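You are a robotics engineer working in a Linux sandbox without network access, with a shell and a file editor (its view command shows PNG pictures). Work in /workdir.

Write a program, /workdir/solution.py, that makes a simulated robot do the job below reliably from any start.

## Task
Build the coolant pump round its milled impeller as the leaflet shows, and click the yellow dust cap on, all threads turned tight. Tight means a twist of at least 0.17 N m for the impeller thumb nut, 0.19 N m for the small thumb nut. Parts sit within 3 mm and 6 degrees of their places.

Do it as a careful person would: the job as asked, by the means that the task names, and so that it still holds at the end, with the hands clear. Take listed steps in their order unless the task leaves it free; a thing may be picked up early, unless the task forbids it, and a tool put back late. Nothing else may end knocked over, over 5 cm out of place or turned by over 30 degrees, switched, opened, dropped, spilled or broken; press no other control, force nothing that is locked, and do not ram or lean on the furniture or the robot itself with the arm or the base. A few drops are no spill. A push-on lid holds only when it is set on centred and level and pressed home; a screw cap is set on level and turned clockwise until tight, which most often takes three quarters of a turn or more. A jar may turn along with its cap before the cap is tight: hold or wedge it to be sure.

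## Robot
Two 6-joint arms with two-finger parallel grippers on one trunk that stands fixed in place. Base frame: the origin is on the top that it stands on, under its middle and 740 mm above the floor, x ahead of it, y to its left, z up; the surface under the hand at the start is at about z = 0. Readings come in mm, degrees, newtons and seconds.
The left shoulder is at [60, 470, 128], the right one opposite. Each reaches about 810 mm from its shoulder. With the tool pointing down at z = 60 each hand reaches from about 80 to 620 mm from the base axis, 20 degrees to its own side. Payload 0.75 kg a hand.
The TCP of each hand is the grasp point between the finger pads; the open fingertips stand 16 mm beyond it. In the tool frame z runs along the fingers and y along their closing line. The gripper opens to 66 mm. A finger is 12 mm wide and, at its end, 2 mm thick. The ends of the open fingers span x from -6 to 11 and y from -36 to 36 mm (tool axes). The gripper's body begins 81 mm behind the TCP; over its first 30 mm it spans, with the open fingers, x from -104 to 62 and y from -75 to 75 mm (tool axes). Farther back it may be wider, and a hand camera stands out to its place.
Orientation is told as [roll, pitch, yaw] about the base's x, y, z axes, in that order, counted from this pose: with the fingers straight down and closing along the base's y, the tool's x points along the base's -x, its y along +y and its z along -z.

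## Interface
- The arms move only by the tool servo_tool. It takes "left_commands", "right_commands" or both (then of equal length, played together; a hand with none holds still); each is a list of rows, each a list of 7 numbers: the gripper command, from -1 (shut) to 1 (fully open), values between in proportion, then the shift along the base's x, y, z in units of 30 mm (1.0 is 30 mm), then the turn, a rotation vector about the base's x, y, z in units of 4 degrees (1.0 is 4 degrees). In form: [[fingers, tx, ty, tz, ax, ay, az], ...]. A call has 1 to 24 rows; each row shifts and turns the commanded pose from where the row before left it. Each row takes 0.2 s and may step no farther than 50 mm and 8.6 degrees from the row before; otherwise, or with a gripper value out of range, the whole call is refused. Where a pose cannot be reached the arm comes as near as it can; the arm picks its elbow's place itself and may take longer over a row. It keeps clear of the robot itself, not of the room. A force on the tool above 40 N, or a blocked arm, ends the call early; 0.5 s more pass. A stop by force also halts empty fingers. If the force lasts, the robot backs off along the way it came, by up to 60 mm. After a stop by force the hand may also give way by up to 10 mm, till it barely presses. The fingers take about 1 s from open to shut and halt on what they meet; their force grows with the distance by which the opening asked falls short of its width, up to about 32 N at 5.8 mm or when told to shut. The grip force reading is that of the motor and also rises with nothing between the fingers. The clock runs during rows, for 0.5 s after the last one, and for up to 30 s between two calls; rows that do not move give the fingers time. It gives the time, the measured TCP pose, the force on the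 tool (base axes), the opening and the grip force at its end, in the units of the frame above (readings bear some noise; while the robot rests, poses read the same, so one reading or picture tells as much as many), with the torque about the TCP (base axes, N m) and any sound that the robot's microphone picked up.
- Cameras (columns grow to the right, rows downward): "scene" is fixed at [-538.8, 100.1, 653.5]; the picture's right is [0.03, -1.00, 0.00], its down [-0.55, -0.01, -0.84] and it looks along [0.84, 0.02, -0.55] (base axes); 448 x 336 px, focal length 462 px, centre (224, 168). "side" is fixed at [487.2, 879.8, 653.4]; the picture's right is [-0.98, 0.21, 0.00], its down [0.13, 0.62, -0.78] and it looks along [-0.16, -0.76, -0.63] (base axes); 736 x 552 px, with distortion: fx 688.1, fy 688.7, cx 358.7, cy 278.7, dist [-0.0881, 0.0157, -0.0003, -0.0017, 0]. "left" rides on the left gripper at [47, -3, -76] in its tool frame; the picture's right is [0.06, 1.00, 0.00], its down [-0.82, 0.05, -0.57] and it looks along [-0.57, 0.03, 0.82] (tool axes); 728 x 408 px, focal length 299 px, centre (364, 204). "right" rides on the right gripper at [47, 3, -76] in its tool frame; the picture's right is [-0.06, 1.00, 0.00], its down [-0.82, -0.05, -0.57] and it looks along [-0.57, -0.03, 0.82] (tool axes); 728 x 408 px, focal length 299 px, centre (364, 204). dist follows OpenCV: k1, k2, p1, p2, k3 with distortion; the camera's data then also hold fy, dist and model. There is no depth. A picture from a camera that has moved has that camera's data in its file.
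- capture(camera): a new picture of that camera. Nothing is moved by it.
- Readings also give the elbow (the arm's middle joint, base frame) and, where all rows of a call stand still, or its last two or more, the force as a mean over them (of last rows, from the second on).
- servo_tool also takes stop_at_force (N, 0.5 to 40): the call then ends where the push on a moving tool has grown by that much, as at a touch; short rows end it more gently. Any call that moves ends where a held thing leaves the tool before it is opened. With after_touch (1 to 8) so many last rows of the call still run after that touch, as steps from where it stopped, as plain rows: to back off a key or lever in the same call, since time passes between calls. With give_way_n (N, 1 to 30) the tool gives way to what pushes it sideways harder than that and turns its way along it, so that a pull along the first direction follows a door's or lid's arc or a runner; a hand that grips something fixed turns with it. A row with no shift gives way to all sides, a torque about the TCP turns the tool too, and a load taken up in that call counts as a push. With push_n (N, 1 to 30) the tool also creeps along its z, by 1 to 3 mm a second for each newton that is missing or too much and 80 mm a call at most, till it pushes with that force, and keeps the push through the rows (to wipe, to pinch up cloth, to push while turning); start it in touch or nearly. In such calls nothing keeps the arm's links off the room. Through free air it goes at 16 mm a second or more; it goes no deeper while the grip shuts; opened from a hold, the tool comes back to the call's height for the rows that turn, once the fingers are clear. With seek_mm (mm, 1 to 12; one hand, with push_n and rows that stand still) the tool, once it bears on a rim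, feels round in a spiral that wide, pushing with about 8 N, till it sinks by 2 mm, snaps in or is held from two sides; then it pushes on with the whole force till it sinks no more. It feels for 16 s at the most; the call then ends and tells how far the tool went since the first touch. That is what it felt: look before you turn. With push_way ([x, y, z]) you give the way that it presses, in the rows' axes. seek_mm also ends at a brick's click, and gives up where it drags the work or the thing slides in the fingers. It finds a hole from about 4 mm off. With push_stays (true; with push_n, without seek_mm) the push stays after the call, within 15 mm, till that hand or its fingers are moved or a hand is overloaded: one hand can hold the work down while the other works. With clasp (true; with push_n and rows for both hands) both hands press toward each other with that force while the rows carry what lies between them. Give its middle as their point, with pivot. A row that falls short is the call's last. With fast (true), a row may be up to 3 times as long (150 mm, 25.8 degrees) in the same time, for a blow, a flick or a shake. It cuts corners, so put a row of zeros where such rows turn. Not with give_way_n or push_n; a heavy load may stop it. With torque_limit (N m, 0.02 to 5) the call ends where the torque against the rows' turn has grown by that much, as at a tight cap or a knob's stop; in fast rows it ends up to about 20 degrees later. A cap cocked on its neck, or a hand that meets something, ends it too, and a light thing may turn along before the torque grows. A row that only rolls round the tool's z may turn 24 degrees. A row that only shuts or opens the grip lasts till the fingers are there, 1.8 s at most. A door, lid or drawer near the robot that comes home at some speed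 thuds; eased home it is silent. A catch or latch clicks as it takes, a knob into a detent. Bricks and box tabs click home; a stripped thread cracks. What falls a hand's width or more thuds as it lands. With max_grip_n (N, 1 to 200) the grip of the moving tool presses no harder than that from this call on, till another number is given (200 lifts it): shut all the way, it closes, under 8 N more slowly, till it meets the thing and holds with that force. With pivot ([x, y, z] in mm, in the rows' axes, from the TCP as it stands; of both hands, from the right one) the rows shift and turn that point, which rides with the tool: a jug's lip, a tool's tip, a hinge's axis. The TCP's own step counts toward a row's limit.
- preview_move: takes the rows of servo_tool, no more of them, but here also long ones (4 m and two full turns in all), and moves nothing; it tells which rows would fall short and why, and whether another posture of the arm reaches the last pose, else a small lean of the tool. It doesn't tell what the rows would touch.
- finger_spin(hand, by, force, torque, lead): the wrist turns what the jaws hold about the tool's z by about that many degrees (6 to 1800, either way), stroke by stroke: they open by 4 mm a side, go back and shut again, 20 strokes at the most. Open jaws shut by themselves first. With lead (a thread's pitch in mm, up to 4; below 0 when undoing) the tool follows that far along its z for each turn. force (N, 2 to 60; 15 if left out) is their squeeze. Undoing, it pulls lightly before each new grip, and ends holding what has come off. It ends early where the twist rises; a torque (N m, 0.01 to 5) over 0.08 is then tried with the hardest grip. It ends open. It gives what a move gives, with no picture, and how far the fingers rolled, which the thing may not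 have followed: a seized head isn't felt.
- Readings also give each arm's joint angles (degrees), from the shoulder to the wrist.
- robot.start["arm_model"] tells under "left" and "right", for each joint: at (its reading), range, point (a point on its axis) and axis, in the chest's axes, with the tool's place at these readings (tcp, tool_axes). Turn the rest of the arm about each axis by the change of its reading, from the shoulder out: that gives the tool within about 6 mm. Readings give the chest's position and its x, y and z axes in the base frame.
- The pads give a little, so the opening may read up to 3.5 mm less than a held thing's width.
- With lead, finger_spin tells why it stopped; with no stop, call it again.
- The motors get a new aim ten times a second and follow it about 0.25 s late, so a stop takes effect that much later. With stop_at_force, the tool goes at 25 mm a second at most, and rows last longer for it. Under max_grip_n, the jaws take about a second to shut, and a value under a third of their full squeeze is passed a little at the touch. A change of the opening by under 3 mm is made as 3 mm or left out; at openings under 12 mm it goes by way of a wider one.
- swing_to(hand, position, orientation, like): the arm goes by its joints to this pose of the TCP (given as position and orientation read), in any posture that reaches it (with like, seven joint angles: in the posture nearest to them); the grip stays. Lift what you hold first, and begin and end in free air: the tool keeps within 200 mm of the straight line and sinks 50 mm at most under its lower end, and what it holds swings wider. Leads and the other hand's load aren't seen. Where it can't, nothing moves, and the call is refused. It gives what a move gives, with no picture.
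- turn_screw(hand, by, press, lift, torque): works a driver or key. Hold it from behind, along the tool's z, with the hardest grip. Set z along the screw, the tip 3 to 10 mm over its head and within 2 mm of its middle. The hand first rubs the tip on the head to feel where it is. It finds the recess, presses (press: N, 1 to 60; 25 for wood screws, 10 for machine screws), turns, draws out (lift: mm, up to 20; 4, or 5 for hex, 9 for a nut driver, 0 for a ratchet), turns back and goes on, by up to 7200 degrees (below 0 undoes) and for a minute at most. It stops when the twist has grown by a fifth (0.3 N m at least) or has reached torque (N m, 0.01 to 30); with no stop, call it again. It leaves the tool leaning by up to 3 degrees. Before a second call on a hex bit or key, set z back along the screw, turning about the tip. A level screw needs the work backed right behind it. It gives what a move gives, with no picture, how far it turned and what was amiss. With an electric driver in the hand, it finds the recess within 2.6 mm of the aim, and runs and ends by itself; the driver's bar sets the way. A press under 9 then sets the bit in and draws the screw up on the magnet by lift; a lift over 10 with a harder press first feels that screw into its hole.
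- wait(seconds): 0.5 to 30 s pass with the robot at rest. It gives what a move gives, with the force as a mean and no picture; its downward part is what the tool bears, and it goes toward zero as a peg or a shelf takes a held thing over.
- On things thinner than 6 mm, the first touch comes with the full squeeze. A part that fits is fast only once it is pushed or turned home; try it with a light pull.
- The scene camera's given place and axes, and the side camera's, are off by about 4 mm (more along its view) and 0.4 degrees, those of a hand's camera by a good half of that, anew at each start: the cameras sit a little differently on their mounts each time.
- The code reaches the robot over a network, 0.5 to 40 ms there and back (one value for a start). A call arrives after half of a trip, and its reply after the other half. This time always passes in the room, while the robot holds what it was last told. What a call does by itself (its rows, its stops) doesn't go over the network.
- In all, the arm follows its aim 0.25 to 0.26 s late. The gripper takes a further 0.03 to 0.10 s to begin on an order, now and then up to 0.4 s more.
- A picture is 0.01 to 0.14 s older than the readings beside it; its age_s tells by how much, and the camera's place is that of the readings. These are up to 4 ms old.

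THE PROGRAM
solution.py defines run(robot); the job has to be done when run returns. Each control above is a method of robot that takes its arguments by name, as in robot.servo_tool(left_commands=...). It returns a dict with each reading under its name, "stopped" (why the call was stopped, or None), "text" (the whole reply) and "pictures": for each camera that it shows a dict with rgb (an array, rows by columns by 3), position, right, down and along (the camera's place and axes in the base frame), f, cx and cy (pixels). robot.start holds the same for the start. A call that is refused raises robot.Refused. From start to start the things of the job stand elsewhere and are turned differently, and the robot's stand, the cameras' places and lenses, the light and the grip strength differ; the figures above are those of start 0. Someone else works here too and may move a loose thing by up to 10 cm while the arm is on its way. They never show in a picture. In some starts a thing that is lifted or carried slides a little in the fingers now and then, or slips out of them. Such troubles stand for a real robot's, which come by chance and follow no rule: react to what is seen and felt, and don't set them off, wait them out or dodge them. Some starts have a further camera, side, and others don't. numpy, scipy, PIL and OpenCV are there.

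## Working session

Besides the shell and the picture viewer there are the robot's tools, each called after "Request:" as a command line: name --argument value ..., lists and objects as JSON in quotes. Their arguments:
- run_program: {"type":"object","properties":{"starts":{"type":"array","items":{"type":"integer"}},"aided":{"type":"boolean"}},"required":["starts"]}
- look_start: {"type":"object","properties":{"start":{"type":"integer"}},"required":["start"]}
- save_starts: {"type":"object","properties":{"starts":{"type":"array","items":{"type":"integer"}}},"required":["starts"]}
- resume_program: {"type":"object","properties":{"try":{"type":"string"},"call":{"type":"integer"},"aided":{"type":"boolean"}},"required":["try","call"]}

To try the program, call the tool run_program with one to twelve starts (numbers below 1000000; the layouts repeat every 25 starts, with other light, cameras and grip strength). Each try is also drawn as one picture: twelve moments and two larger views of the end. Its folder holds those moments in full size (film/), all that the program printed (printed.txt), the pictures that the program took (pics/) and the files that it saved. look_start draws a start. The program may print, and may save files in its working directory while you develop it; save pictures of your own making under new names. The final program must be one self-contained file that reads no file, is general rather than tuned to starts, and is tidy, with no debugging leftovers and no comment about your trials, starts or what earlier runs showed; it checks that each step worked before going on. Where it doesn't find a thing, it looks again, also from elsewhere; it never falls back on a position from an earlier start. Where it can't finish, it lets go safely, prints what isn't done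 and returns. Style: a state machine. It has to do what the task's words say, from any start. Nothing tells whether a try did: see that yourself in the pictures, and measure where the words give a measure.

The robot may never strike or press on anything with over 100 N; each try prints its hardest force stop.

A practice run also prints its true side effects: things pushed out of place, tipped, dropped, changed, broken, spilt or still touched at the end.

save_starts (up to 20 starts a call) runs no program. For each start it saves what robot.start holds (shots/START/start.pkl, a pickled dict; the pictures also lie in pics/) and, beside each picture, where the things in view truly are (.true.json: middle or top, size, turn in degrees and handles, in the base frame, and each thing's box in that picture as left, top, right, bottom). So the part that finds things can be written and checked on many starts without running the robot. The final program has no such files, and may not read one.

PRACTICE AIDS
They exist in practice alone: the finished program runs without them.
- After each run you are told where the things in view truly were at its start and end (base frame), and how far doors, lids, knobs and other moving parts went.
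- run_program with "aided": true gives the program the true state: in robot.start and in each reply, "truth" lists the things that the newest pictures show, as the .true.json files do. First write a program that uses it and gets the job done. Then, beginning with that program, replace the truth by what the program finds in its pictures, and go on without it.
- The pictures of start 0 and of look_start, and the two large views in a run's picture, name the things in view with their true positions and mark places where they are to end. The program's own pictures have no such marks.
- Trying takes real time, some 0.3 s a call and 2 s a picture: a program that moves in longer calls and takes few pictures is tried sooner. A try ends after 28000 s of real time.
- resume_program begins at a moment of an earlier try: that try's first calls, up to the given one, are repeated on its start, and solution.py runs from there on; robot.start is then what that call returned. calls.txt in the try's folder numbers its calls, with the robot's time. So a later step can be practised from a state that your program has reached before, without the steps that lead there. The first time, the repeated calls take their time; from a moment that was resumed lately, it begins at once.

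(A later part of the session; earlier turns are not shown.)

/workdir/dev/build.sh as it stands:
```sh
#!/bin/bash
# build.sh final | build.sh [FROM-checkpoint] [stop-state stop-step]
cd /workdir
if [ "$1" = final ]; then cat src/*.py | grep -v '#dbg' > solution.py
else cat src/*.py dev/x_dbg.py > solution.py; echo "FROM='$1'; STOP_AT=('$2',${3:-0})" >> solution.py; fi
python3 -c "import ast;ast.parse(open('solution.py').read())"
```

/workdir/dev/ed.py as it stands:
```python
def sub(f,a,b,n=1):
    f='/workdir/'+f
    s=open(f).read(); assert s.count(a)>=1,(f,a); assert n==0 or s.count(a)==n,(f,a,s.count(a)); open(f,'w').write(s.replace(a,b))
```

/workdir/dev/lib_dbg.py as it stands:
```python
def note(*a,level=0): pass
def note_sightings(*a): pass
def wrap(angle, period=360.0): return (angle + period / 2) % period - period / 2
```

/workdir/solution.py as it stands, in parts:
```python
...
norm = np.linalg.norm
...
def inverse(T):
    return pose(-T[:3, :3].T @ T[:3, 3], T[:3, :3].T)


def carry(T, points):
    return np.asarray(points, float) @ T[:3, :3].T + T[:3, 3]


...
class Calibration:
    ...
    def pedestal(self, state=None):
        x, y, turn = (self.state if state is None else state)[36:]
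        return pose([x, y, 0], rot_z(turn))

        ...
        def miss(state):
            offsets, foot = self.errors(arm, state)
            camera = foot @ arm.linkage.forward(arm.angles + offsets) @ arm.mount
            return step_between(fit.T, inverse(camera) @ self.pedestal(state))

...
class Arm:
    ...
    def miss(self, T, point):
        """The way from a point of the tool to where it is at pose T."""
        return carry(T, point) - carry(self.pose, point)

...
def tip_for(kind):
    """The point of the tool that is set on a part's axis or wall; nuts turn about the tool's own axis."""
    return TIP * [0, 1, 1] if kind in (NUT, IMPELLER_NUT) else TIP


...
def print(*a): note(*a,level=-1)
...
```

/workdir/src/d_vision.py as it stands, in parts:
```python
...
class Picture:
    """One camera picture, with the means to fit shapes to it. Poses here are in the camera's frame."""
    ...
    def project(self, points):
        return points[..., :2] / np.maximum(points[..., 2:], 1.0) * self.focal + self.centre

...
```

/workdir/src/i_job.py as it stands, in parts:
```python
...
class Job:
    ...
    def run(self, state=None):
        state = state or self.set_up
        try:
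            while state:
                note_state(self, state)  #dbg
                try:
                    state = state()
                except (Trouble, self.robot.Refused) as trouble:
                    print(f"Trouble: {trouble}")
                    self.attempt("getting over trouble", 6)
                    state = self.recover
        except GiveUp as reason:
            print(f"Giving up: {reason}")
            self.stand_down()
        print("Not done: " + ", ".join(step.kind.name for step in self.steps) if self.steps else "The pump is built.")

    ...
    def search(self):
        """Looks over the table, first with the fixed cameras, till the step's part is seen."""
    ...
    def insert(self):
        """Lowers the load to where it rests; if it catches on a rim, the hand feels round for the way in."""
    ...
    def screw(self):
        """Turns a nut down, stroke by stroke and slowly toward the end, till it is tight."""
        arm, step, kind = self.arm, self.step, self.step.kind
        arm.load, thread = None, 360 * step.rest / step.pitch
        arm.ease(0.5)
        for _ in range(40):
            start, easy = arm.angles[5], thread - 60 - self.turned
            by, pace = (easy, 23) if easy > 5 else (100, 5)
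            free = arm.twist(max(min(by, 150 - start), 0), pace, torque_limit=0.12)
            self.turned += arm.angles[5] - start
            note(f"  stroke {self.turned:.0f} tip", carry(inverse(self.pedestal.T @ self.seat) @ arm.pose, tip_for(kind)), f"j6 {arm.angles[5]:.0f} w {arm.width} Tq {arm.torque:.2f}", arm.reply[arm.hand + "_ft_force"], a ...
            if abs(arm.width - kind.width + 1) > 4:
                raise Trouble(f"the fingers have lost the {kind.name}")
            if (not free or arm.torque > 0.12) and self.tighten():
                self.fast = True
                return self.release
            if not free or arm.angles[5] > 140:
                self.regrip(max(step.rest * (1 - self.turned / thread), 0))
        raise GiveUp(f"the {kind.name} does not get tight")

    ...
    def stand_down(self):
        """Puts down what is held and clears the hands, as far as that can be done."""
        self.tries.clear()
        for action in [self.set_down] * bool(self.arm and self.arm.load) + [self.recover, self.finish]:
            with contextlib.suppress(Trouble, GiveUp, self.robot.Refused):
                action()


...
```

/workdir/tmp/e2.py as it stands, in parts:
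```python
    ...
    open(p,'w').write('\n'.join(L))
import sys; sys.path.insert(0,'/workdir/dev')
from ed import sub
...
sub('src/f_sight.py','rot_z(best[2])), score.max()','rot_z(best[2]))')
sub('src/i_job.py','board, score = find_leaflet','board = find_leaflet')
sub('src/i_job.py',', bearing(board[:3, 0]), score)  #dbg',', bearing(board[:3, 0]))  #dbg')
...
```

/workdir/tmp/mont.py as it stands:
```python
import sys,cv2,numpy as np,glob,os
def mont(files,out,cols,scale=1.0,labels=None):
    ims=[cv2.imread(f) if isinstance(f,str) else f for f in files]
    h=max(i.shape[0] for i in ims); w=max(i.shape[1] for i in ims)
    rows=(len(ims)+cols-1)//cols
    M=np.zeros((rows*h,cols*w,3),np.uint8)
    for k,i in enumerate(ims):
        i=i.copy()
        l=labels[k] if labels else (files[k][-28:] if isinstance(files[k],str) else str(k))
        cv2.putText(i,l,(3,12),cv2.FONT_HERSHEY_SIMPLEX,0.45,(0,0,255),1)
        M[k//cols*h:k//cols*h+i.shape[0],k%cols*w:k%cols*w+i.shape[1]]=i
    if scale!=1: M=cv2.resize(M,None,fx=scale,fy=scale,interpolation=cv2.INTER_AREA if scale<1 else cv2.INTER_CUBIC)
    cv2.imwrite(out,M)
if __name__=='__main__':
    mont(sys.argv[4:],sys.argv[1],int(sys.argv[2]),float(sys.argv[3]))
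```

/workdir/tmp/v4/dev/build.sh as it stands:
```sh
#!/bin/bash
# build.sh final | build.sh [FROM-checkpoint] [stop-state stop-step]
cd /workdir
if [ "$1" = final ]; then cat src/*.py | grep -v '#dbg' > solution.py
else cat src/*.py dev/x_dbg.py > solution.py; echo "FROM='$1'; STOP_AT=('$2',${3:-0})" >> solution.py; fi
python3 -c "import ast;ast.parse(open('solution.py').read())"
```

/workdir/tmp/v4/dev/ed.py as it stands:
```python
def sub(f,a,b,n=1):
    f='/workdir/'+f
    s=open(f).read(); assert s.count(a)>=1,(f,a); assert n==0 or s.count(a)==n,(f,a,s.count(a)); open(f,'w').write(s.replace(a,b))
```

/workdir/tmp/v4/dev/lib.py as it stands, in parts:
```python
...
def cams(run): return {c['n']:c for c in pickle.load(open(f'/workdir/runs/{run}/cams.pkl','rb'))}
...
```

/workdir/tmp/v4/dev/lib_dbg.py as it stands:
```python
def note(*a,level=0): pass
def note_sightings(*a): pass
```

```bash
cd /workdir; cat > tmp/e1.py <<'E'
import sys; sys.path.insert(0,'/workdir/dev')
from ed import sub
sub('src/i_job.py','''            if not free or arm.angles[5] > 140:
''','''            strayed = norm(arm.miss(self.pedestal.T @ self.seat, np.zeros(3))[:2]) > 4
            if not free or strayed or arm.angles[5] > 140:
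''')
sub('src/i_job.py','''            strayed = norm(arm.miss(self.pedestal.T @ self.seat, np.zeros(3))[:2]) > 4
''','''            strayed = norm(carry(inverse(self.pedestal.T @ self.seat) @ arm.pose, tip_for(kind))[:2]) > 4
''')
sub('src/i_job.py','except (Trouble, self.robot.Refused) as trouble:','except (Trouble, ValueError, self.robot.Refused) as trouble:')
sub('src/i_job.py','contextlib.suppress(Trouble, GiveUp, self.robot.Refused)','contextlib.suppress(Trouble, GiveUp, ValueError, self.robot.Refused)')
E
python3 tmp/e1.py; dev/build.sh; echo "NOSIDE=True" >> solution.py; grep -h "stroke" runs/040_*/log.txt | python3 -c "
import sys,re,numpy as np
d=[np.hypot(*map(float,re.search(r'tip \[([^\]]*)\]',l).group(1).split()[:2])) for l in sys.stdin]
print(len(d),np.percentile(d,[50,90,99]),sum(np.array(d)>4))"
```

```text
449 [0.98488578 1.83956388 3.21645782] 3
```

View /workdir/runs/040_start606/film.png

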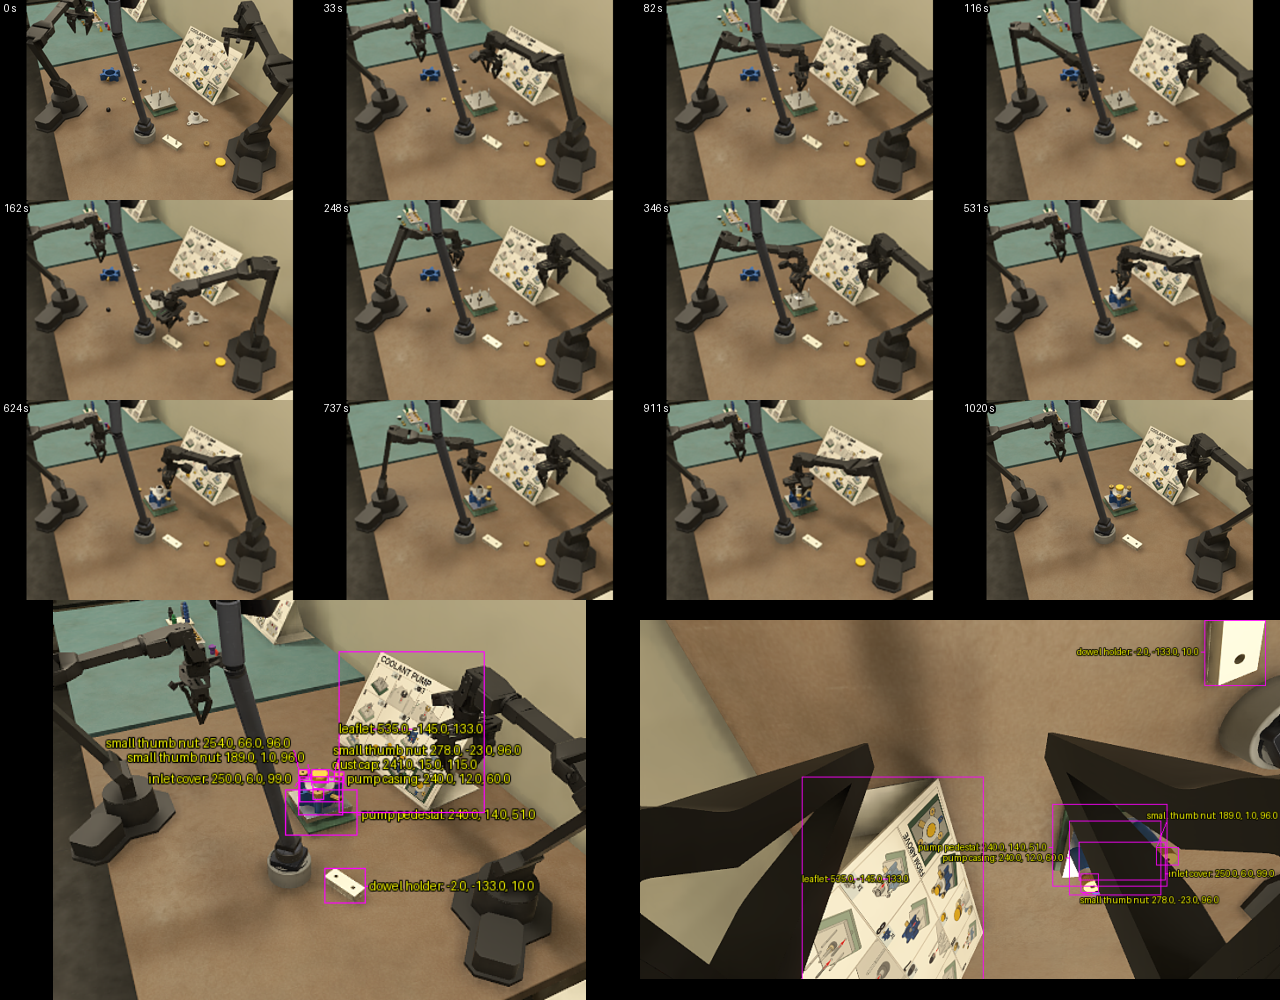

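```bash
cd /workdir; ls shots | tr '\n' ' '; ls shots/3 shots/3/pics 2>/dev/null | head; ls tmp | grep -i leaf; ls pics | head
```

```text
0 1 10 1001 11 12 123456 13 14 15 16 161803 17 18 19 2 20 21 22 23 24 250003 27182 3 31415 4 400019 5 5037 512345 6 650012 7 777701 77777 8 888888 9 999999 shots/3:
pics
start.pkl

shots/3/pics:
000_left.json
000_left.png
000_left.true.json
000_right.json
000_right.png
```

```bash
cd /workdir; cat > tmp/leaf.py <<'E'
import sys; sys.path.insert(0,'/workdir/dev')
from lib import *
import os
outs=[]
for run in ['040_start%d'%s for s in range(600,612)]:
    C=cams(run); best=(0,None)
    L=[t for c in C.values() for t in c['truth'] or [] if t['name']=='leaflet'][0]
    board=None
    from ck import ck
    fs=sorted(glob.glob(f'/workdir/runs/{run}/ck_*.pkl'),key=lambda f:int(f.split('_')[-1][:-4]))
    job=ck(run,int(fs[1].split('_')[-1][:-4]))[2]; T=job.room.fixtures[-2][1]
    W,H=840,612
    g=np.stack(np.meshgrid(np.linspace(-210,210,W),[0.],np.linspace(306,0,H),indexing='ij'),-1)[:,0].transpose(1,0,2)
    X=carry(T,g.reshape(-1,3))
    out=np.zeros((H*W,3)); q=np.zeros(H*W)
    files=sorted(glob.glob(f'/workdir/runs/{run}/pics/*_scene.png')+glob.glob(f'/workdir/runs/{run}/pics/*_side.png'))
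    for f in [f for f in files if 'scene' in f][:1]:
        d=json.load(open(f[:-4]+'.json')); d['rgb']=cv2.imread(f)[:,:,::-1]; p=Picture(d)
        uv=p.project(carry(inverse(p.camera),X)).reshape(H,W,2).astype(np.float32)
        im=cv2.remap(p.rgb[:,:,::-1].copy(),uv[...,0],uv[...,1],cv2.INTER_CUBIC)
    outs.append(cv2.resize(im,(420,306),interpolation=cv2.INTER_AREA))
cv2.imwrite('tmp/o.png',np.vstack([np.hstack(outs[i:i+4]) for i in range(0,12,4)]))
E
python3 tmp/leaf.py
```

```text
(no output)
```

View /workdir/tmp/o.png

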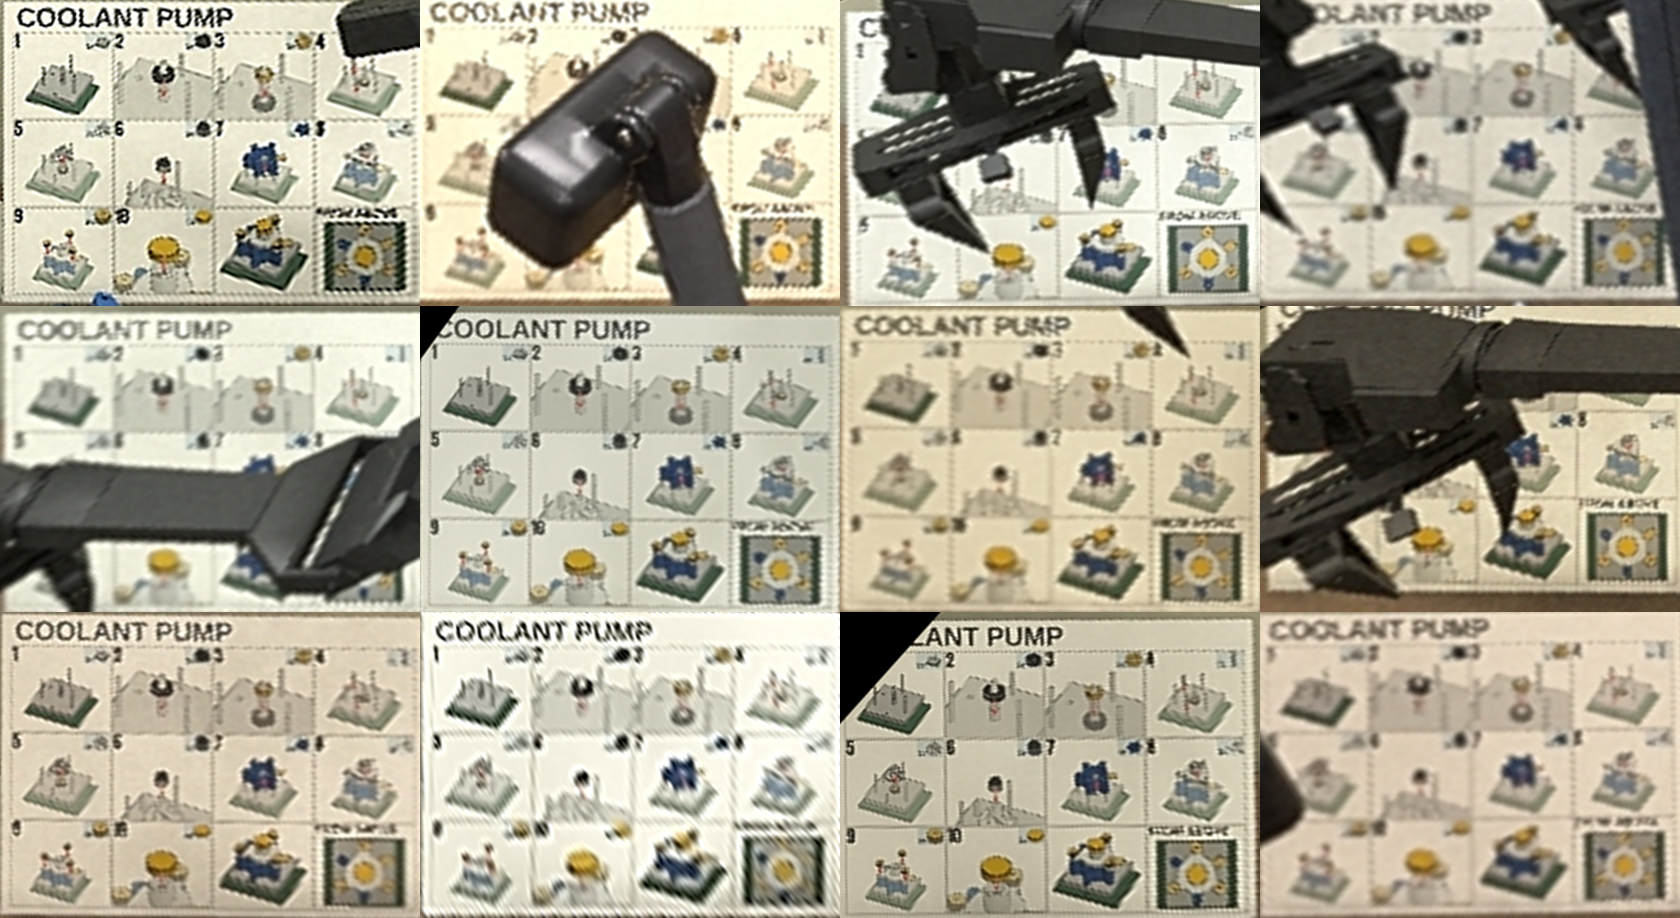

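```bash
cd /workdir && ls && wc -l src/*.py && tail -5 solution.py && cat dev/build.sh
```

```text
bak
dev
pics
runs
shots
solution.py
src
start0
tmp
    86 src/a_geom.py
   127 src/b_shape.py
   248 src/c_parts.py
   186 src/d_vision.py
   378 src/e_arm.py
   197 src/f_sight.py
   150 src/g_room.py
   238 src/h_plan.py
   563 src/i_job.py
  2173 total
    except Exception:
        import traceback; note(traceback.format_exc()[-900:],level=-1)
    finally: pickle.dump(CAMS,open('cams.pkl','wb')); pickle.dump(JOINTS,open('joints.pkl','wb')); _print('calls',SPY.n,'cpu',round(time.process_time()-t0))
FROM=''; STOP_AT=('',0)
NOSIDE=True
#!/bin/bash
# build.sh final | build.sh [FROM-checkpoint] [stop-state stop-step]
cd /workdir
if [ "$1" = final ]; then cat src/*.py | grep -v '#dbg' > solution.py
else cat src/*.py dev/x_dbg.py > solution.py; echo "FROM='$1'; STOP_AT=('$2',${3:-0})" >> solution.py; fi
python3 -c "import ast;ast.parse(open('solution.py').read())"
```

```bash
cd /workdir && dev/build.sh final && wc solution.py && sed -n 1,700p solution.py
```

```text
  2144  13002 107329 solution.py
"""Builds the coolant pump with two soft arms, guided by the hand cameras.

Lengths are in mm, angles in degrees, poses are 4 x 4 matrices.
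"""
import contextlib
import copy
import itertools
from collections import Counter

import cv2
import numpy as np
from scipy.linalg import block_diag
from scipy.spatial.transform import Rotation

# ------------------------------------------------------------------ geometry

DOWN = np.diag([-1.0, 1.0, -1.0])      # tool axes at roll = pitch = yaw = 0
UP = np.array([0.0, 0.0, 1.0])
norm = np.linalg.norm


def rot(vector):
    return cv2.Rodrigues(np.radians(np.asarray(vector, float)))[0]


def rot_z(angle):
    return rot([0, 0, angle])


def rotvec(matrix):
    return Rotation.from_matrix(matrix).as_rotvec(degrees=True)


def pose(position=(0, 0, 0), axes=None):
    result = np.eye(4)
    result[:3, 3] = position
    if axes is not None:
        result[:3, :3] = axes
    return result


def inverse(T):
    return pose(-T[:3, :3].T @ T[:3, 3], T[:3, :3].T)


def carry(T, points):
    return np.asarray(points, float) @ T[:3, :3].T + T[:3, 3]


def nudge(T, step):
    """T moved by a shift and a turn that are given in its own axes."""
    return T @ pose(step[:3], rot(step[3:6]))


def step_between(A, B):
    D = inverse(A) @ B
    return np.r_[D[:3, 3], rotvec(D[:3, :3])]


def shifted(T, shift):
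    return pose(T[:3, 3] + np.asarray(shift, float), T[:3, :3])


def polar(radius, angle, z=0.0):
    a = np.radians(angle)
    return np.array([radius * np.cos(a), radius * np.sin(a), z])


def bearing(vector):
    return float(np.degrees(np.arctan2(vector[1], vector[0])))


def tilt_of(T):
    return float(np.degrees(np.arccos(np.clip(T[2, 2], -1, 1))))


def righting(axis):
    """The least turn that makes an axis point straight up."""
    normal = np.cross(axis, UP)
    return rot(normal / max(norm(normal), 1e-9) * np.degrees(np.arctan2(norm(normal), axis[2])))


def level(T):
    return pose(T[:3, 3], righting(T[:3, 2]) @ T[:3, :3])


# -------------------------------------------------------------------- shapes

class Shape:
    """The edges that a part shows, and the solids that hide them. z is up, z = 0 its foot."""

    def __init__(self):
        self.points = np.zeros((0, 3))
        self.tangents = np.zeros((0, 3))
        self.weights = np.zeros(0)
        self.walls = np.zeros((0, 6))       # x, y, z, radius, side, weight of a round wall's outline
        self.cylinders = []                 # x, y, outer radius, bore radius, foot, top
        self.boxes = []                     # x, y, turn, half length, half width, foot, top

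    def _edge(self, points, tangents, weight):
        self.points = np.vstack([self.points, points])
        self.tangents = np.vstack([self.tangents, tangents])
        self.weights = np.r_[self.weights, np.full(len(points), weight)]

    def line(self, a, b, count, weight=1.0):
        a, b = np.array(a, float), np.array(b, float)
        along = (np.arange(count)[:, None] + 0.5) / count
        self._edge(a + (b - a) * along, np.tile((b - a) / norm(b - a), (count, 1)), weight)

    def outline(self, corners, count, weight=1.0):
        for a, b in zip(corners, corners[1:] + corners[:1]):
            self.line(a, b, count, weight)

    def circle(self, centre, radius, z, count, weight=1.0, arc=(0, 360)):
        a = np.radians(arc[0] + (arc[1] - arc[0]) * (np.arange(count) + 0.5) / count)
        ring = np.c_[np.cos(a), np.sin(a), 0 * a]
        self._edge([centre[0], centre[1], z] + radius * ring, np.cross(UP, ring), weight)

    def wall(self, centre, radius, foot, top, count, weight=1.0, bore=0.0):
        heights = foot + (top - foot) * (np.arange(count) + 0.5) / max(count, 1)
        rows = [[centre[0], centre[1], z, radius, side, weight] for z in heights for side in (-1, 1)]
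        self.walls = np.vstack([self.walls, *rows])
        self.cylinders.append((centre[0], centre[1], radius, bore, foot, top))

    def box(self, centre, turn, half_length, half_width, foot, top):
        self.boxes.append((centre[0], centre[1], turn, half_length, half_width, foot, top))

    def joined(self, other, turn=0.0, lift=0.0, at=(0, 0), weight=1.0):
        """This shape with another one standing on it."""
        T = pose([at[0], at[1], lift], rot_z(turn))
        both = Shape()
        both.points = np.vstack([self.points, carry(T, other.points)])
        both.tangents = np.vstack([self.tangents, other.tangents @ T[:3, :3].T])
        both.weights = np.r_[self.weights, other.weights * weight]
        walls = np.c_[carry(T, other.walls[:, :3]), other.walls[:, 3:] * [1, 1, weight]]
        both.walls = np.vstack([self.walls, walls])
        both.cylinders = self.cylinders + [(*carry(T, [x, y, 0])[:2], r, bore, z0 + lift, z1 + lift)
                                           for x, y, r, bore, z0, z1 in other.cylinders]
        both.boxes = self.boxes + [(*carry(T, [x, y, 0])[:2], a + turn, hx, hy, z0 + lift, z1 + lift)
                                   for x, y, a, hx, hy, z0, z1 in other.boxes]
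        return both

    def edges(self, eye):
        """Points, tangents and weights of all edges, with the outlines as seen from eye."""
        centre, radius, side = self.walls[:, :3], self.walls[:, 3], self.walls[:, 4]
        offset = eye[:2] - centre[:, :2]
        distance = np.maximum(norm(offset, axis=1), 1e-6)
        a = np.arctan2(offset[:, 1], offset[:, 0]) + side * np.arccos(np.minimum(radius / distance, 1))
        rim = centre + radius[:, None] * np.c_[np.cos(a), np.sin(a), 0 * a]
        return (np.vstack([self.points, rim]), np.vstack([self.tangents, np.tile(UP, (len(rim), 1))]),
                np.r_[self.weights, self.walls[:, 5] * (distance > 1.5 * radius)])

    def hides(self, points, eye, margin=-0.25):
        """Which points lie behind a solid, grown by margin, as seen from eye."""
        ray = eye - points
        ray[np.abs(ray) < 1e-9] = 1e-9
        hidden = np.zeros(len(points), bool)

        def span(start, slope, low, high):
            a, b = (low - margin - start) / slope, (high + margin - start) / slope
            return np.maximum(np.minimum(a, b), 0), np.minimum(np.maximum(a, b), 1)

        flat = ray[:, :2]
        for x, y, radius, bore, foot, top in self.cylinders:
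            t0, t1 = span(points[:, 2], ray[:, 2], foot, top)
            start = points[:, :2] - (x, y)
            nearest = np.clip(-(start * flat).sum(1) / (flat * flat).sum(1), t0, t1)
            r0, r1, least = (norm(start + flat * t[:, None], axis=1) for t in (t0, t1, nearest))
            hidden |= (t1 > t0) & (least < radius + margin) & (np.maximum(r0, r1) > bore - margin)
        for x, y, turn, half_length, half_width, foot, top in self.boxes:
            axes = rot_z(turn)
            start, slope = (points - (x, y, 0)) @ axes, ray @ axes + 1e-12
            spans = [span(start[:, i], slope[:, i], low, high) for i, (low, high) in
                     enumerate([(-half_length, half_length), (-half_width, half_width), (foot, top)])]
            hidden |= np.min([s[1] for s in spans], 0) > np.max([s[0] for s in spans], 0)
        return hidden

    def gap(self, points):
        """How far each point lies from the nearest solid."""
        x, y, z = np.moveaxis(points, -1, 0)
        least = np.full(x.shape, 1e4)

        def outside(*beyond):
            return np.sqrt(sum(np.maximum(d, 0) ** 2 for d in beyond)) + np.minimum(np.max(beyond, 0), 0)

        for cx, cy, radius, bore, foot, top in self.cylinders:
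            r = np.hypot(x - cx, y - cy)
            across = np.maximum(r - radius, bore - r) if bore else r - radius
            least = np.minimum(least, outside(across, np.maximum(foot - z, z - top)))
        for cx, cy, turn, half_length, half_width, foot, top in self.boxes:
            c, s, _ = polar(1, turn)
            u, v = c * (x - cx) + s * (y - cy), c * (y - cy) - s * (x - cx)
            least = np.minimum(least, outside(abs(u) - half_length, abs(v) - half_width, np.maximum(foot - z, z - top)))
        return least


class Tipped:
    """A shape that lies at a pose."""

    def __init__(self, shape, T):
        self.shape, self.T, self.back = shape, T, inverse(T)

    def edges(self, eye):
        points, tangents, weights = self.shape.edges(carry(self.back, eye))
        return carry(self.T, points), tangents @ self.back[:3, :3], weights

    def hides(self, points, eye, margin=-0.25):
        return self.shape.hides(carry(self.back, points), carry(self.back, eye), margin)

    def gap(self, points):
        return self.shape.gap(carry(self.back, points))


# --------------------------------------------------------------------- parts

MOUNTS = {"left": pose([47, -3, -76], rot([-28.08, -26.44, 83.63])),      # the hand cameras in the tool frame
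          "right": pose([47, 3, -76], rot([-26.86, -28.51, 90.21]))}
TIP = np.array([3.7, 0.0, 15.5])        # the middle between the fingertips in the tool frame


def finger_points(points, width, side):
    return (np.array(points, float) + [0, width / 2, 0]) * [1, side, 1]


def fingers_shape(width):
    shape = Shape()
    for side in (-1, 1):
        shape.line(*finger_points([(8.5, 2.2, 16), (17.86, 21.7, -30)], width, side), 14)
        shape.line(*finger_points([(8.5, -0.04, 15.6), (-1, -0.14, 15.45)], width, side), 8)
        shape.line(*finger_points([(-1.2, -0.09, 15), (-21.38, 5.57, -40)], width, side), 14)
    return shape


def finger_outlines(width):
    blade = [(8.5, 2.2, 16), (8.6, 0, 15.6), (-1.2, -0.1, 15.4), (-32.4, 8.7, -70), (-32.4, 90, -70), (21.9, 30.2, -50)]
    knee = [(25.5, 14, -40), (25.5, 90, -40), (-32.4, 200, -70), (-32.4, 14, -70)]
    return [finger_points(points, width, side) for points in (blade, knee) for side in (-1, 1)]


def hand_balls(width):
    """Balls (x, y, z, radius) that fill the hand."""
    balls = [(x, y, -95, 20) for x in (-14, 14) for y in (-57, -28, 0, 28, 57)]
    balls += [(-78, 0, -110, 31), (-45, 0, -115, 22), (48, 0, -86, 17), (0, 0, -135, 35), (0, 0, -175, 35)]
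    for z in (14.5, 11, 6, 0, -8, -17, -27, -38, -50, -64):
        back, front, inner, outer = (np.interp(-z, (-15.5, 30, 48), run) for run in
                                     ((-1.2, -17.7, -25), (8.6, 17.9, 25), (0, 4.7, 6.5), (2.2, 21.7, 27)))
        radius = (outer - inner) / 2
        balls += [(x, side * (width / 2 + inner + radius), z, radius) for side in (-1, 1)
                  for x in np.linspace(back + 0.7 * radius, front - 0.7 * radius, 3)]
    return np.array(balls, float)


AXIS = (0, 0)
STUDS, STUD_CIRCLE, STUD_TOP = (90, 210, 330), 53.0, 101.0
HOLES, HOLE_CIRCLE = (150, 270), 52.0
PLATE, SHAFT_TOP = 39.0, 98.7
POCKETS, POCKET_FLOOR = (-25.0, 25.0), 4.0      # where the pins stand in their holder


def rectangle(x, y, z):
    return [(x, y, z), (-x, y, z), (-x, -y, z), (x, -y, z)]


def pedestal_shape():
    shape = Shape()
    shape.outline(rectangle(62, 64, PLATE), 14)
    shape.outline(rectangle(62, 64, 25), 6, 0.3)
    shape.outline(rectangle(79.5, 66.8, 6), 6, 0.3)
    shape.box(AXIS, 0, 62, 64, 25, PLATE)
    shape.box(AXIS, 0, 79.5, 66.8, 0, 6)
    for angle in HOLES:
        shape.circle(polar(HOLE_CIRCLE, angle), 4.2, PLATE, 10)
    for angle in STUDS:
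        shape.wall(polar(STUD_CIRCLE, angle), 2.76, PLATE, STUD_TOP - 1, 8)
        shape.circle(polar(STUD_CIRCLE, angle), 2.0, STUD_TOP - 0.2, 6, 0.7)
    shape.wall(AXIS, 5.9, PLATE, 57, 3)
    shape.circle(AXIS, 5.9, PLATE, 10, 0.5)
    shape.circle(AXIS, 5.9, 57, 10, 0.5)
    shape.wall(AXIS, 5.55, 57, 78, 3, 0.3)
    shape.wall(AXIS, 3.93, 78, SHAFT_TOP - 1, 3)
    shape.circle(AXIS, 3.0, SHAFT_TOP, 8)
    return shape


def ring_shape(radius, bore, foot, top, chamfer, rim=None):
    shape = Shape()
    shape.circle(AXIS, rim or radius, top - chamfer, 28)
    shape.circle(AXIS, bore, top, 16)
    shape.circle(AXIS, bore, foot, 16)
    shape.circle(AXIS, radius, foot + chamfer, 28, 0.5)
    shape.wall(AXIS, radius, foot + chamfer, top - chamfer, 2, bore=bore)
    return shape


def pin_shape():
    shape = Shape()
    shape.wall(AXIS, 3.95, 1, 39, 10)
    shape.circle(AXIS, 2.85, 40, 10)
    shape.circle(AXIS, 3.95, 1, 12, 0.7)
    return shape


def holder_shape():
    shape = Shape()
    shape.outline(rectangle(45, 18, 20), 10)
    shape.outline(rectangle(45, 18, 0), 6, 0.4)
    shape.box(AXIS, 0, 45, 18, 0, 20)
    for x in POCKETS:
        shape.circle((x, 0), 4.8, 20, 10, 0.3)
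    return shape


def impeller_shape():
    shape = Shape()
    shape.circle(AXIS, 28, 2, 36, 0.7)
    shape.circle(AXIS, 10.5, 31, 24)
    shape.outline([polar(5.95, angle, 31) for angle in range(0, 360, 60)], 4)
    shape.wall(AXIS, 28, 0, 2, 0)
    shape.wall(AXIS, 22, 2, 11, 0)
    shape.wall(AXIS, 10.5, 22, 31, 2, 0.5, bore=5)
    shape.wall(AXIS, 10.5, 11, 22, 0)
    return shape


def impeller_nut_shape():
    shape = Shape()
    shape.circle(AXIS, 10.9, 0, 24)
    for radius, foot, top, count in ((10.9, 0, 11.6, 3), (8, 11.6, 17.2, 0), (3, 17.2, 20.4, 0)):
        shape.wall(AXIS, radius, foot, top, count)
        shape.circle(AXIS, radius, top, int(2 * radius) + 4, 0.6)
    return shape


def eared_shape(ears, bore, top):
    """A disc with rounded ears, each given by its angle, reach, half width and hole."""
    shape, radius = Shape(), 38.0
    for (angle, reach, half, hole), (later, _, later_half, _) in zip(ears, ears[1:] + ears[:1]):
        arc = (angle + np.degrees(np.arcsin(half / radius)),
               angle + (later - angle) % 360 - np.degrees(np.arcsin(later_half / radius)))
        for z, count, weight in ((top, 8, 1.0), (0, 6, 0.4)):
            shape.circle(polar(reach, angle), half, z, count, weight, (angle - 90, angle + 90))
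            shape.circle(AXIS, radius, z, 2 + int((arc[1] - arc[0]) / 12), weight, arc)
            for side in (polar(half, angle + 90), polar(half, angle - 90)):
                shape.line(polar(37, angle, z) + side, polar(reach, angle, z) + side, count // 2, weight)
        shape.circle(polar(reach, angle), hole, top, 8)
        shape.wall(polar(reach, angle), half, 0, top, int(top // 12), 0.5, bore=hole)
        shape.box(polar((reach - hole + 35) / 2, angle), angle, (reach - hole - 35) / 2, half, 0, top)
    shape.wall(AXIS, radius, 0, top, int(top // 12), 0.5, bore=bore)
    return shape


def casing_shape():
    ears = [(angle, STUD_CIRCLE, 9.5, 3.5) for angle in STUDS] + [(angle, HOLE_CIRCLE, 9.0, 4.55) for angle in HOLES]
    shape = eared_shape(sorted(ears), 30, 40)
    shape.circle(AXIS, 30, 40, 30)
    shape.circle(AXIS, 30, 0, 20, 0.4)
    shape.box(polar(60, 30), 30, 22, 7, 13, 27)
    return shape


def cover_shape():
    shape = eared_shape([(angle, STUD_CIRCLE, 9.5, 3.5) for angle in STUDS], 12.75, 8)
    shape.wall(AXIS, 17.5, 8, 37.5, 4, 0.5, bore=12.75)
    shape.circle(AXIS, 17.5, 8, 16, 0.3)
    shape.circle(AXIS, 16.9, 38, 20, 0.5)
    shape.circle(AXIS, 12.75, 38, 20)
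    return shape


def cap_shape():
    shape = Shape()
< truncated lines 373-432 >
...f least_share(self):
        """How much of its edges a close picture has to bear out."""
        return 0.25 if self.mirrors else 0.41

    def balls(self):
        size = min(self.radius, self.height / 2)
        return np.array([(*polar(self.radius - size, angle, z), size) for angle in range(0, 360, 60)
                         for z in {size, self.height - size}])


SEAL = Kind("shaft seal", ring_shape(13.9, 6.3, 0, 9, 0.55), [BLACK], 14, 9, width=28, grip_z=2.5, squeeze=12)
SPACER = Kind("bronze spacer", ring_shape(10.35, 6.2, 0, 9, 0.65), [YELLOW, WHITE], 10.5, 9, width=21, grip_z=2.5)
PIN = Kind("dowel pin", pin_shape(), [WHITE], 4, 40, width=8, grip_z=26, mirrors=True)
IMPELLER = Kind("impeller", impeller_shape(), [WHITE], 28, 31, 60, width=19.5, grip_z=23, weight=0.5)
IMPELLER_NUT = Kind("impeller thumb nut", impeller_nut_shape(), [BLACK], 11, 21, width=22, grip_z=3.5)
CASING = Kind("casing", casing_shape(), [BLUE], 64, 40, 360, width=8, grip_z=29, weight=3.5)
COVER = Kind("inlet cover", cover_shape(), [WHITE], 62.5, 38, 120, width=35, grip_z=22, weight=2.5)
NUT = Kind("small thumb nut", ring_shape(12.2, 3.2, 5.0, 16, 0.4, 11.9), [YELLOW, WHITE], 12.5, 16,
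           width=25, grip_z=7.5)
CAP = Kind("dust cap", cap_shape(), [YELLOW], 20.5, 13, width=41, grip_z=4, squeeze=12)
HOLDER = Kind("dowel holder", holder_shape(), [WHITE], 48, 20, 180)
LOOSE = (SEAL, SPACER, IMPELLER, IMPELLER_NUT, CASING, COVER, NUT, CAP, HOLDER)
SEAL.may_fall([90], 4.5, 30)
SPACER.may_fall([90], 4.5, 30)
PIN.may_fall([90, 33], 26, 0, mirrors=True)
IMPELLER.may_fall([124], 2, 50, underside_shape(5.6, 28), mirrors=True, width=56)
IMPELLER_NUT.may_fall([90, 120], 5.8, 30, underside_shape(4.2))
NUT.may_fall([46, 90, 180], 10.5, 10, underside_shape(3.3, 7.65, 4.5))
CAP.may_fall([90, 180], 6, 30, underside_shape(17.75))


# -------------------------------------------------------------------- vision

class Picture:
    """One camera picture, with the means to fit shapes to it. Poses here are in the camera's frame."""

    BINS = 8

    def __init__(self, data):
        self.rgb = np.ascontiguousarray(data["rgb"][:, :, :3], np.uint8)
        self.height, self.width = self.rgb.shape[:2]
        self.focal = np.array([data["f"], data.get("fy", data["f"])])
        self.centre = np.array([data["cx"], data["cy"]]) - 0.5
        if data.get("dist") is not None:
            K = np.diag([*self.focal, 1.0])
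            K[:2, 2] = self.centre
            self.rgb = cv2.undistort(self.rgb, K, np.array(data["dist"], float))
        axes = np.array([data["right"], data["down"], data["along"]], float).T
        self.camera = pose(data["position"], Rotation.from_matrix(axes).as_matrix())
        self.doubt = (5, 0.5, 0.5)      # how far the table's height and its two tilts may differ as seen from there
        self.free = np.ones((self.height, self.width), np.uint8)
        lab = cv2.cvtColor(self.rgb.astype(np.float32) / 255, cv2.COLOR_RGB2Lab)
        self.tone = np.dstack([cv2.GaussianBlur(lab[:, :, 0], (0, 0), 0.5),
                               1.5 * cv2.GaussianBlur(lab[:, :, 1:], (0, 0), 0.8)])
        self._edge_maps = self._colours = None

    def project(self, points):
        return points[..., :2] / np.maximum(points[..., 2:], 1.0) * self.focal + self.centre

    def ray(self, pixel):
        return np.r_[(np.asarray(pixel, float) - self.centre) / self.focal, 1.0]

    def on_plane(self, pixel, z):
        """Where the ray of a pixel meets the level plane at height z."""
        ray = self.camera[:3, :3] @ self.ray(pixel)
        return self.camera[:3, 3] + ray * (z - self.camera[2, 3]) / min(ray[2], -1e-3)

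    def scale_at(self, points):
        """Pixels a mm at points of the room."""
        return self.focal[0] / np.maximum(carry(inverse(self.camera), points)[..., 2], 60)

    def shows(self, pixels, border=2):
        u, v = np.round(pixels).astype(int).T
        inside = (u >= border) & (v >= border) & (u < self.width - border) & (v < self.height - border)
        return inside & (self.free[np.clip(v, 0, self.height - 1), np.clip(u, 0, self.width - 1)] > 0)

    @staticmethod
    def sample(image, pixels):
        pixels = np.asarray(pixels, np.float32)
        return cv2.remap(image, pixels[..., 0], pixels[..., 1], cv2.INTER_LINEAR, borderMode=cv2.BORDER_REPLICATE)

    @property
    def colours(self):
        """Each pixel's colour by name, told from how it differs from the wooden table's."""
        if self._colours is None:
            logs = np.log(cv2.GaussianBlur(self.rgb.astype(np.float32), (0, 0), 0.7) + 12)
            tones = logs.mean(2), logs[..., 0] - logs[..., 1], logs[..., 2] - logs[..., 1]
            wood = (tones[0] > 4.1) & (abs(tones[1] - 0.26) < 0.19) & (abs(tones[2] + 0.32) < 0.24) & (self.free > 0)
            light, red, blue = (tone - np.median(tone[wood] if wood.any() else tone) for tone in tones)
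            grey = (blue - red > 0.15) | (red < -0.085)
            self._colours = np.select(
                [(red < -0.2) & (blue > 0.42) | (red < -0.3) & (blue > 0.2), (red < -0.27) & (blue > -0.1),
                 (blue < -0.13) & (red < 0.12), grey & (light < -0.4) | (light < -1.0), grey],
                [BLUE, GREEN, YELLOW, BLACK, WHITE], TABLE).astype(np.uint8)
        return self._colours

    def colours_at(self, pixels):
        """The colours at those pixels that the picture shows."""
        u, v = np.round(pixels[self.shows(pixels, 0)]).astype(int).T
        return self.colours[v, u]

    def visible_edges(self, shape, T, screens=(), clip=True):
        """Edge points of a shape that nothing hides: their numbers, places, pixels, normals and weights."""
        eye = inverse(T)[:3, 3]
        points, tangents, weights = shape.edges(eye)
        seen = carry(T, points)
        pixels = self.project(seen)
        keep = (weights > 0) & (seen[:, 2] > 15) & ~shape.hides(points, eye)
        if clip:
            keep &= self.shows(pixels)
        for other, U in screens:
            back = inverse(U)
            keep &= ~other.hides(carry(back, seen), back[:3, 3], margin=1.0)
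        along = self.project(seen + 0.1 * tangents @ T[:3, :3].T) - pixels
        along /= np.maximum(norm(along, axis=1, keepdims=True), 1e-9)
        normals = np.c_[-along[:, 1], along[:, 0]]
        return np.flatnonzero(keep), points[keep], pixels[keep], normals[keep], weights[keep]

    def find_edges(self, pixels, normals, reach):
        """Along each normal, the offset, strength and brightness step of the likeliest edge."""
        steps = np.arange(-np.ceil(reach) - 1, np.ceil(reach) + 1.01, 0.5)
        line = pixels[:, None] + normals[:, None] * steps[None, :, None]
        side = np.c_[normals[:, 1], -normals[:, 0]][:, None]
        profile = sum(self.sample(self.tone, line + k * side) for k in (-0.8, 0, 0.8)) / 3
        change = profile[:, 2:] - profile[:, :-2]
        slope = norm(change, axis=2)
        before, middle, after = slope[:, :-2], slope[:, 1:-1], slope[:, 2:]
        worth = middle * ((middle >= before) & (middle >= after)) * np.exp(-0.5 * (steps[2:-2] / reach) ** 2)
        rows, best = np.arange(len(pixels)), worth.argmax(1)
        before, middle, after = before[rows, best], middle[rows, best], after[rows, best]
        peak = np.clip((after - before) / np.maximum(2 * middle - before - after, 1e-6), -1, 1)
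        offset = steps[2:-2][best] + 0.25 * peak
        strength = np.where(worth[rows, best] > 0, middle, 0)
        return offset, strength, change[rows, best + 1, 0] / np.maximum(middle, 1e-6)

    def fit(self, shape, T, spread, reaches=(4, 2.5, 1.5, 1.5), screens=(), axes=np.eye(3)):
        """Moves a shape from T till its edges lie on the picture's.

        spread is how far it may lie from T: three shifts and three turns, in a frame where it has the given axes.
        """
        change = block_diag(axes, axes, 1)
        stiffness = change.T @ np.diag(1 / np.r_[spread, 0.25] ** 2) @ change
        prior, glow, result = T, 0.0, Fit(T, 0.0, 0, stiffness[:6, :6])
        for reach in reaches:
            _, points, pixels, normals, weights = self.visible_edges(shape, T, screens)
            if len(points) < 8:
                return Fit(T, 0.0, 0, stiffness[:6, :6])
            offset, strength, brighter = self.find_edges(pixels, normals, reach)
            found = pixels + normals * offset[:, None]
            trust = weights * strength ** 2 / (strength ** 2 + 3.0 ** 2)
            for scale in (reach / 2, reach / 3, reach / 4):
                seen = carry(T, points)
                now = self.project(seen)
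                miss = ((found - now) * normals).sum(1) + glow * brighter
                pull = np.c_[normals * self.focal, -((now - self.centre) * normals).sum(1)] / seen[:, 2:] @ T[:3, :3]
                J = np.c_[pull, np.cross(points, pull) * np.pi / 180, -brighter]
                w = trust / (1 + (miss / scale) ** 2) ** 2 / 0.5 ** 2
                H = J.T @ (J * w[:, None]) + stiffness
                step = np.linalg.solve(H, J.T @ (w * miss) - stiffness @ np.r_[step_between(prior, T), glow])
                T, glow = nudge(T, step), glow + step[6]
            hit = trust * np.exp(-0.5 * (miss / 0.7) ** 2)
            result = Fit(T, hit.sum() / weights.sum(), weights.sum(), np.linalg.inv(np.linalg.inv(H)[:6, :6]))
        return result

    def edge_maps(self):
        """For each direction, how much of an edge runs that way at or near each pixel."""
        if self._edge_maps is None:
            gx, gy = (cv2.Sobel(self.tone, cv2.CV_32F, *d, scale=1 / 8) for d in ((1, 0), (0, 1)))
            xx, xy, yy = (gx * gx).sum(2), (gx * gy).sum(2), (gy * gy).sum(2)
            maps = []
            for a in np.arange(self.BINS) * np.pi / self.BINS:
                c, s = np.float32(np.cos(a)), np.float32(np.sin(a))
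                across = np.maximum(c * c * xx + 2 * c * s * xy + s * s * yy, 0)
                clean = np.maximum(across - 3 * (xx + yy - across), 0)
                maps.append(cv2.GaussianBlur(clean / (clean + 3.0 ** 2), (0, 0), 1.0))
            maps = np.array(maps)
            self._edge_maps = np.where(self.free > 0, maps, np.float32(0.15))
        return self._edge_maps

    def slide(self, shape, T, reach, screens=()):
        """Slides a shape in its own x-y plane, by up to reach pixels, to where most edges agree."""
        _, points, pixels, normals, weights = self.visible_edges(shape, T, screens, clip=False)
        if len(points) < 8:
            return 0.0, T
        maps = self.edge_maps()
        bins = np.round(np.arctan2(normals[:, 1], normals[:, 0]) / np.pi * self.BINS).astype(int) % self.BINS
        reach = int(reach)
        total = np.full((2 * reach + 1, 2 * reach + 1), 0.15 * weights.sum(), np.float32)
        for (u, v), k, weight in zip(np.round(pixels).astype(int) - reach, bins, weights):
            u0, v0 = max(u, 0), max(v, 0)
            u1, v1 = min(u + 2 * reach + 1, self.width), min(v + 2 * reach + 1, self.height)
            if u1 > u0 and v1 > v0:
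                total[v0 - v:v1 - v, u0 - u:u1 - u] += weight * (maps[k, v0:v1, u0:u1] - 0.15)
        dv, du = np.unravel_index(total.argmax(), total.shape)
        inside = self.shows(pixels, 0)
        middle = carry(T, points[inside].mean(0) if inside.any() else points.mean(0))
        ray = self.ray(self.project(middle) + (du - reach, dv - reach))
        facing = ray @ T[:3, 2]
        if facing * (middle @ T[:3, 2]) <= 1e-3:
            return 0.0, T
        return float(total.max() / weights.sum()), shifted(T, ray * (middle @ T[:3, 2]) / facing - middle)

    def search(self, shape, T, spread, reach, turns=(0,), screens=(), tries=3):
        """The best fit of a shape that lies up to reach pixels from T, turned by one of turns."""
        starts = sorted((self.slide(shape, T @ pose(axes=rot_z(turn)), reach, screens) for turn in turns),
                        key=lambda start: -start[0])
        return max((self.fit(shape, U, spread, screens=screens) for _, U in starts[:tries]), key=lambda f: f.worth)


class Fit:
    """A fitted pose, the share and the number of edge points that bear it out, and its sureness."""

    def __init__(self, T, share, count, information):
        self.T, self.share, self.count, self.information = T, share, count, information
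        self.worth = share * count / (count + 15)


# ---------------------------------------------------------------------- arms

def spin(axis, angles):
    """Turns about the y (1) or z (2) axis, for an array of angles."""
    i, j = (axis + 1) % 3, (axis + 2) % 3
    a = np.radians(angles)
    R = np.zeros(a.shape + (3, 3))
    R[..., axis, axis] = 1
    R[..., i, i] = R[..., j, j] = np.cos(a)
    R[..., j, i] = np.sin(a)
    R[..., i, j] = -np.sin(a)
    return R


class Linkage:
    """An arm's ideal geometry. Its angles are waist, shoulder, elbow, roll, pitch and twist."""

    def __init__(self, model, chest):
        points = np.array(model["point"], float)
        self.shoulder = points[1] + chest
        upper = points[3] - points[1]
        self.upper = rot([0, -model["at"][1], 0]) @ [np.hypot(*upper[:2]) * np.sign(model["at"][1] + 11.2), 0, upper[2]]
        self.fore, self.hand = norm(points[5] - points[3]), norm(model["tcp"] - points[5])

    def joints(self, angles):
        """The elbow, the wrist and the tool's pose, for one set of angles or many."""
        a = np.moveaxis(np.asarray(angles, float), -1, 0)
        waist = spin(2, a[0])
        forearm = waist @ spin(1, a[1] + a[2])
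        elbow = self.shoulder + waist @ spin(1, a[1]) @ self.upper
        wrist = elbow + self.fore * forearm[..., 2]
        T = np.zeros(a[0].shape + (4, 4))
        T[..., :3, :3] = forearm @ spin(2, a[3]) @ spin(1, a[4]) @ spin(2, a[5])
        T[..., :3, 3], T[..., 3, 3] = wrist + self.hand * T[..., :3, 2], 1
        return elbow, wrist, T

    def forward(self, angles):
        return self.joints(angles)[2]

    def solve(self, T):
        """The angles for one pose or many; out of reach, the arm is stretched toward it."""
        x, y, z = np.moveaxis(T[..., :3, 3] - self.hand * T[..., :3, 2] - self.shoulder, -1, 0)
        span, upper, crook = np.sqrt(x * x + y * y + z * z), norm(self.upper), bearing(self.upper[::-2])
        bend = np.arccos(np.clip((span ** 2 - upper ** 2 - self.fore ** 2) / (2 * upper * self.fore), -1, 1))
        lean = np.arctan2(np.hypot(x, y), z) - np.arctan2(self.fore * np.sin(bend), upper + self.fore * np.cos(bend))
        waist, shoulder, elbow = np.degrees(np.arctan2(y, x)), np.degrees(lean) - crook, np.degrees(bend) + crook
        R = np.swapaxes(spin(2, waist) @ spin(1, shoulder + elbow), -1, -2) @ T[..., :3, :3]
        wrist = np.degrees([np.arctan2(R[..., 1, 2], R[..., 0, 2]), np.arccos(np.clip(R[..., 2, 2], -1, 1)),
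                            np.arctan2(R[..., 2, 1], -R[..., 2, 0])])
        return np.stack([waist, shoulder, elbow, *wrist], -1)


class Calibration:
```

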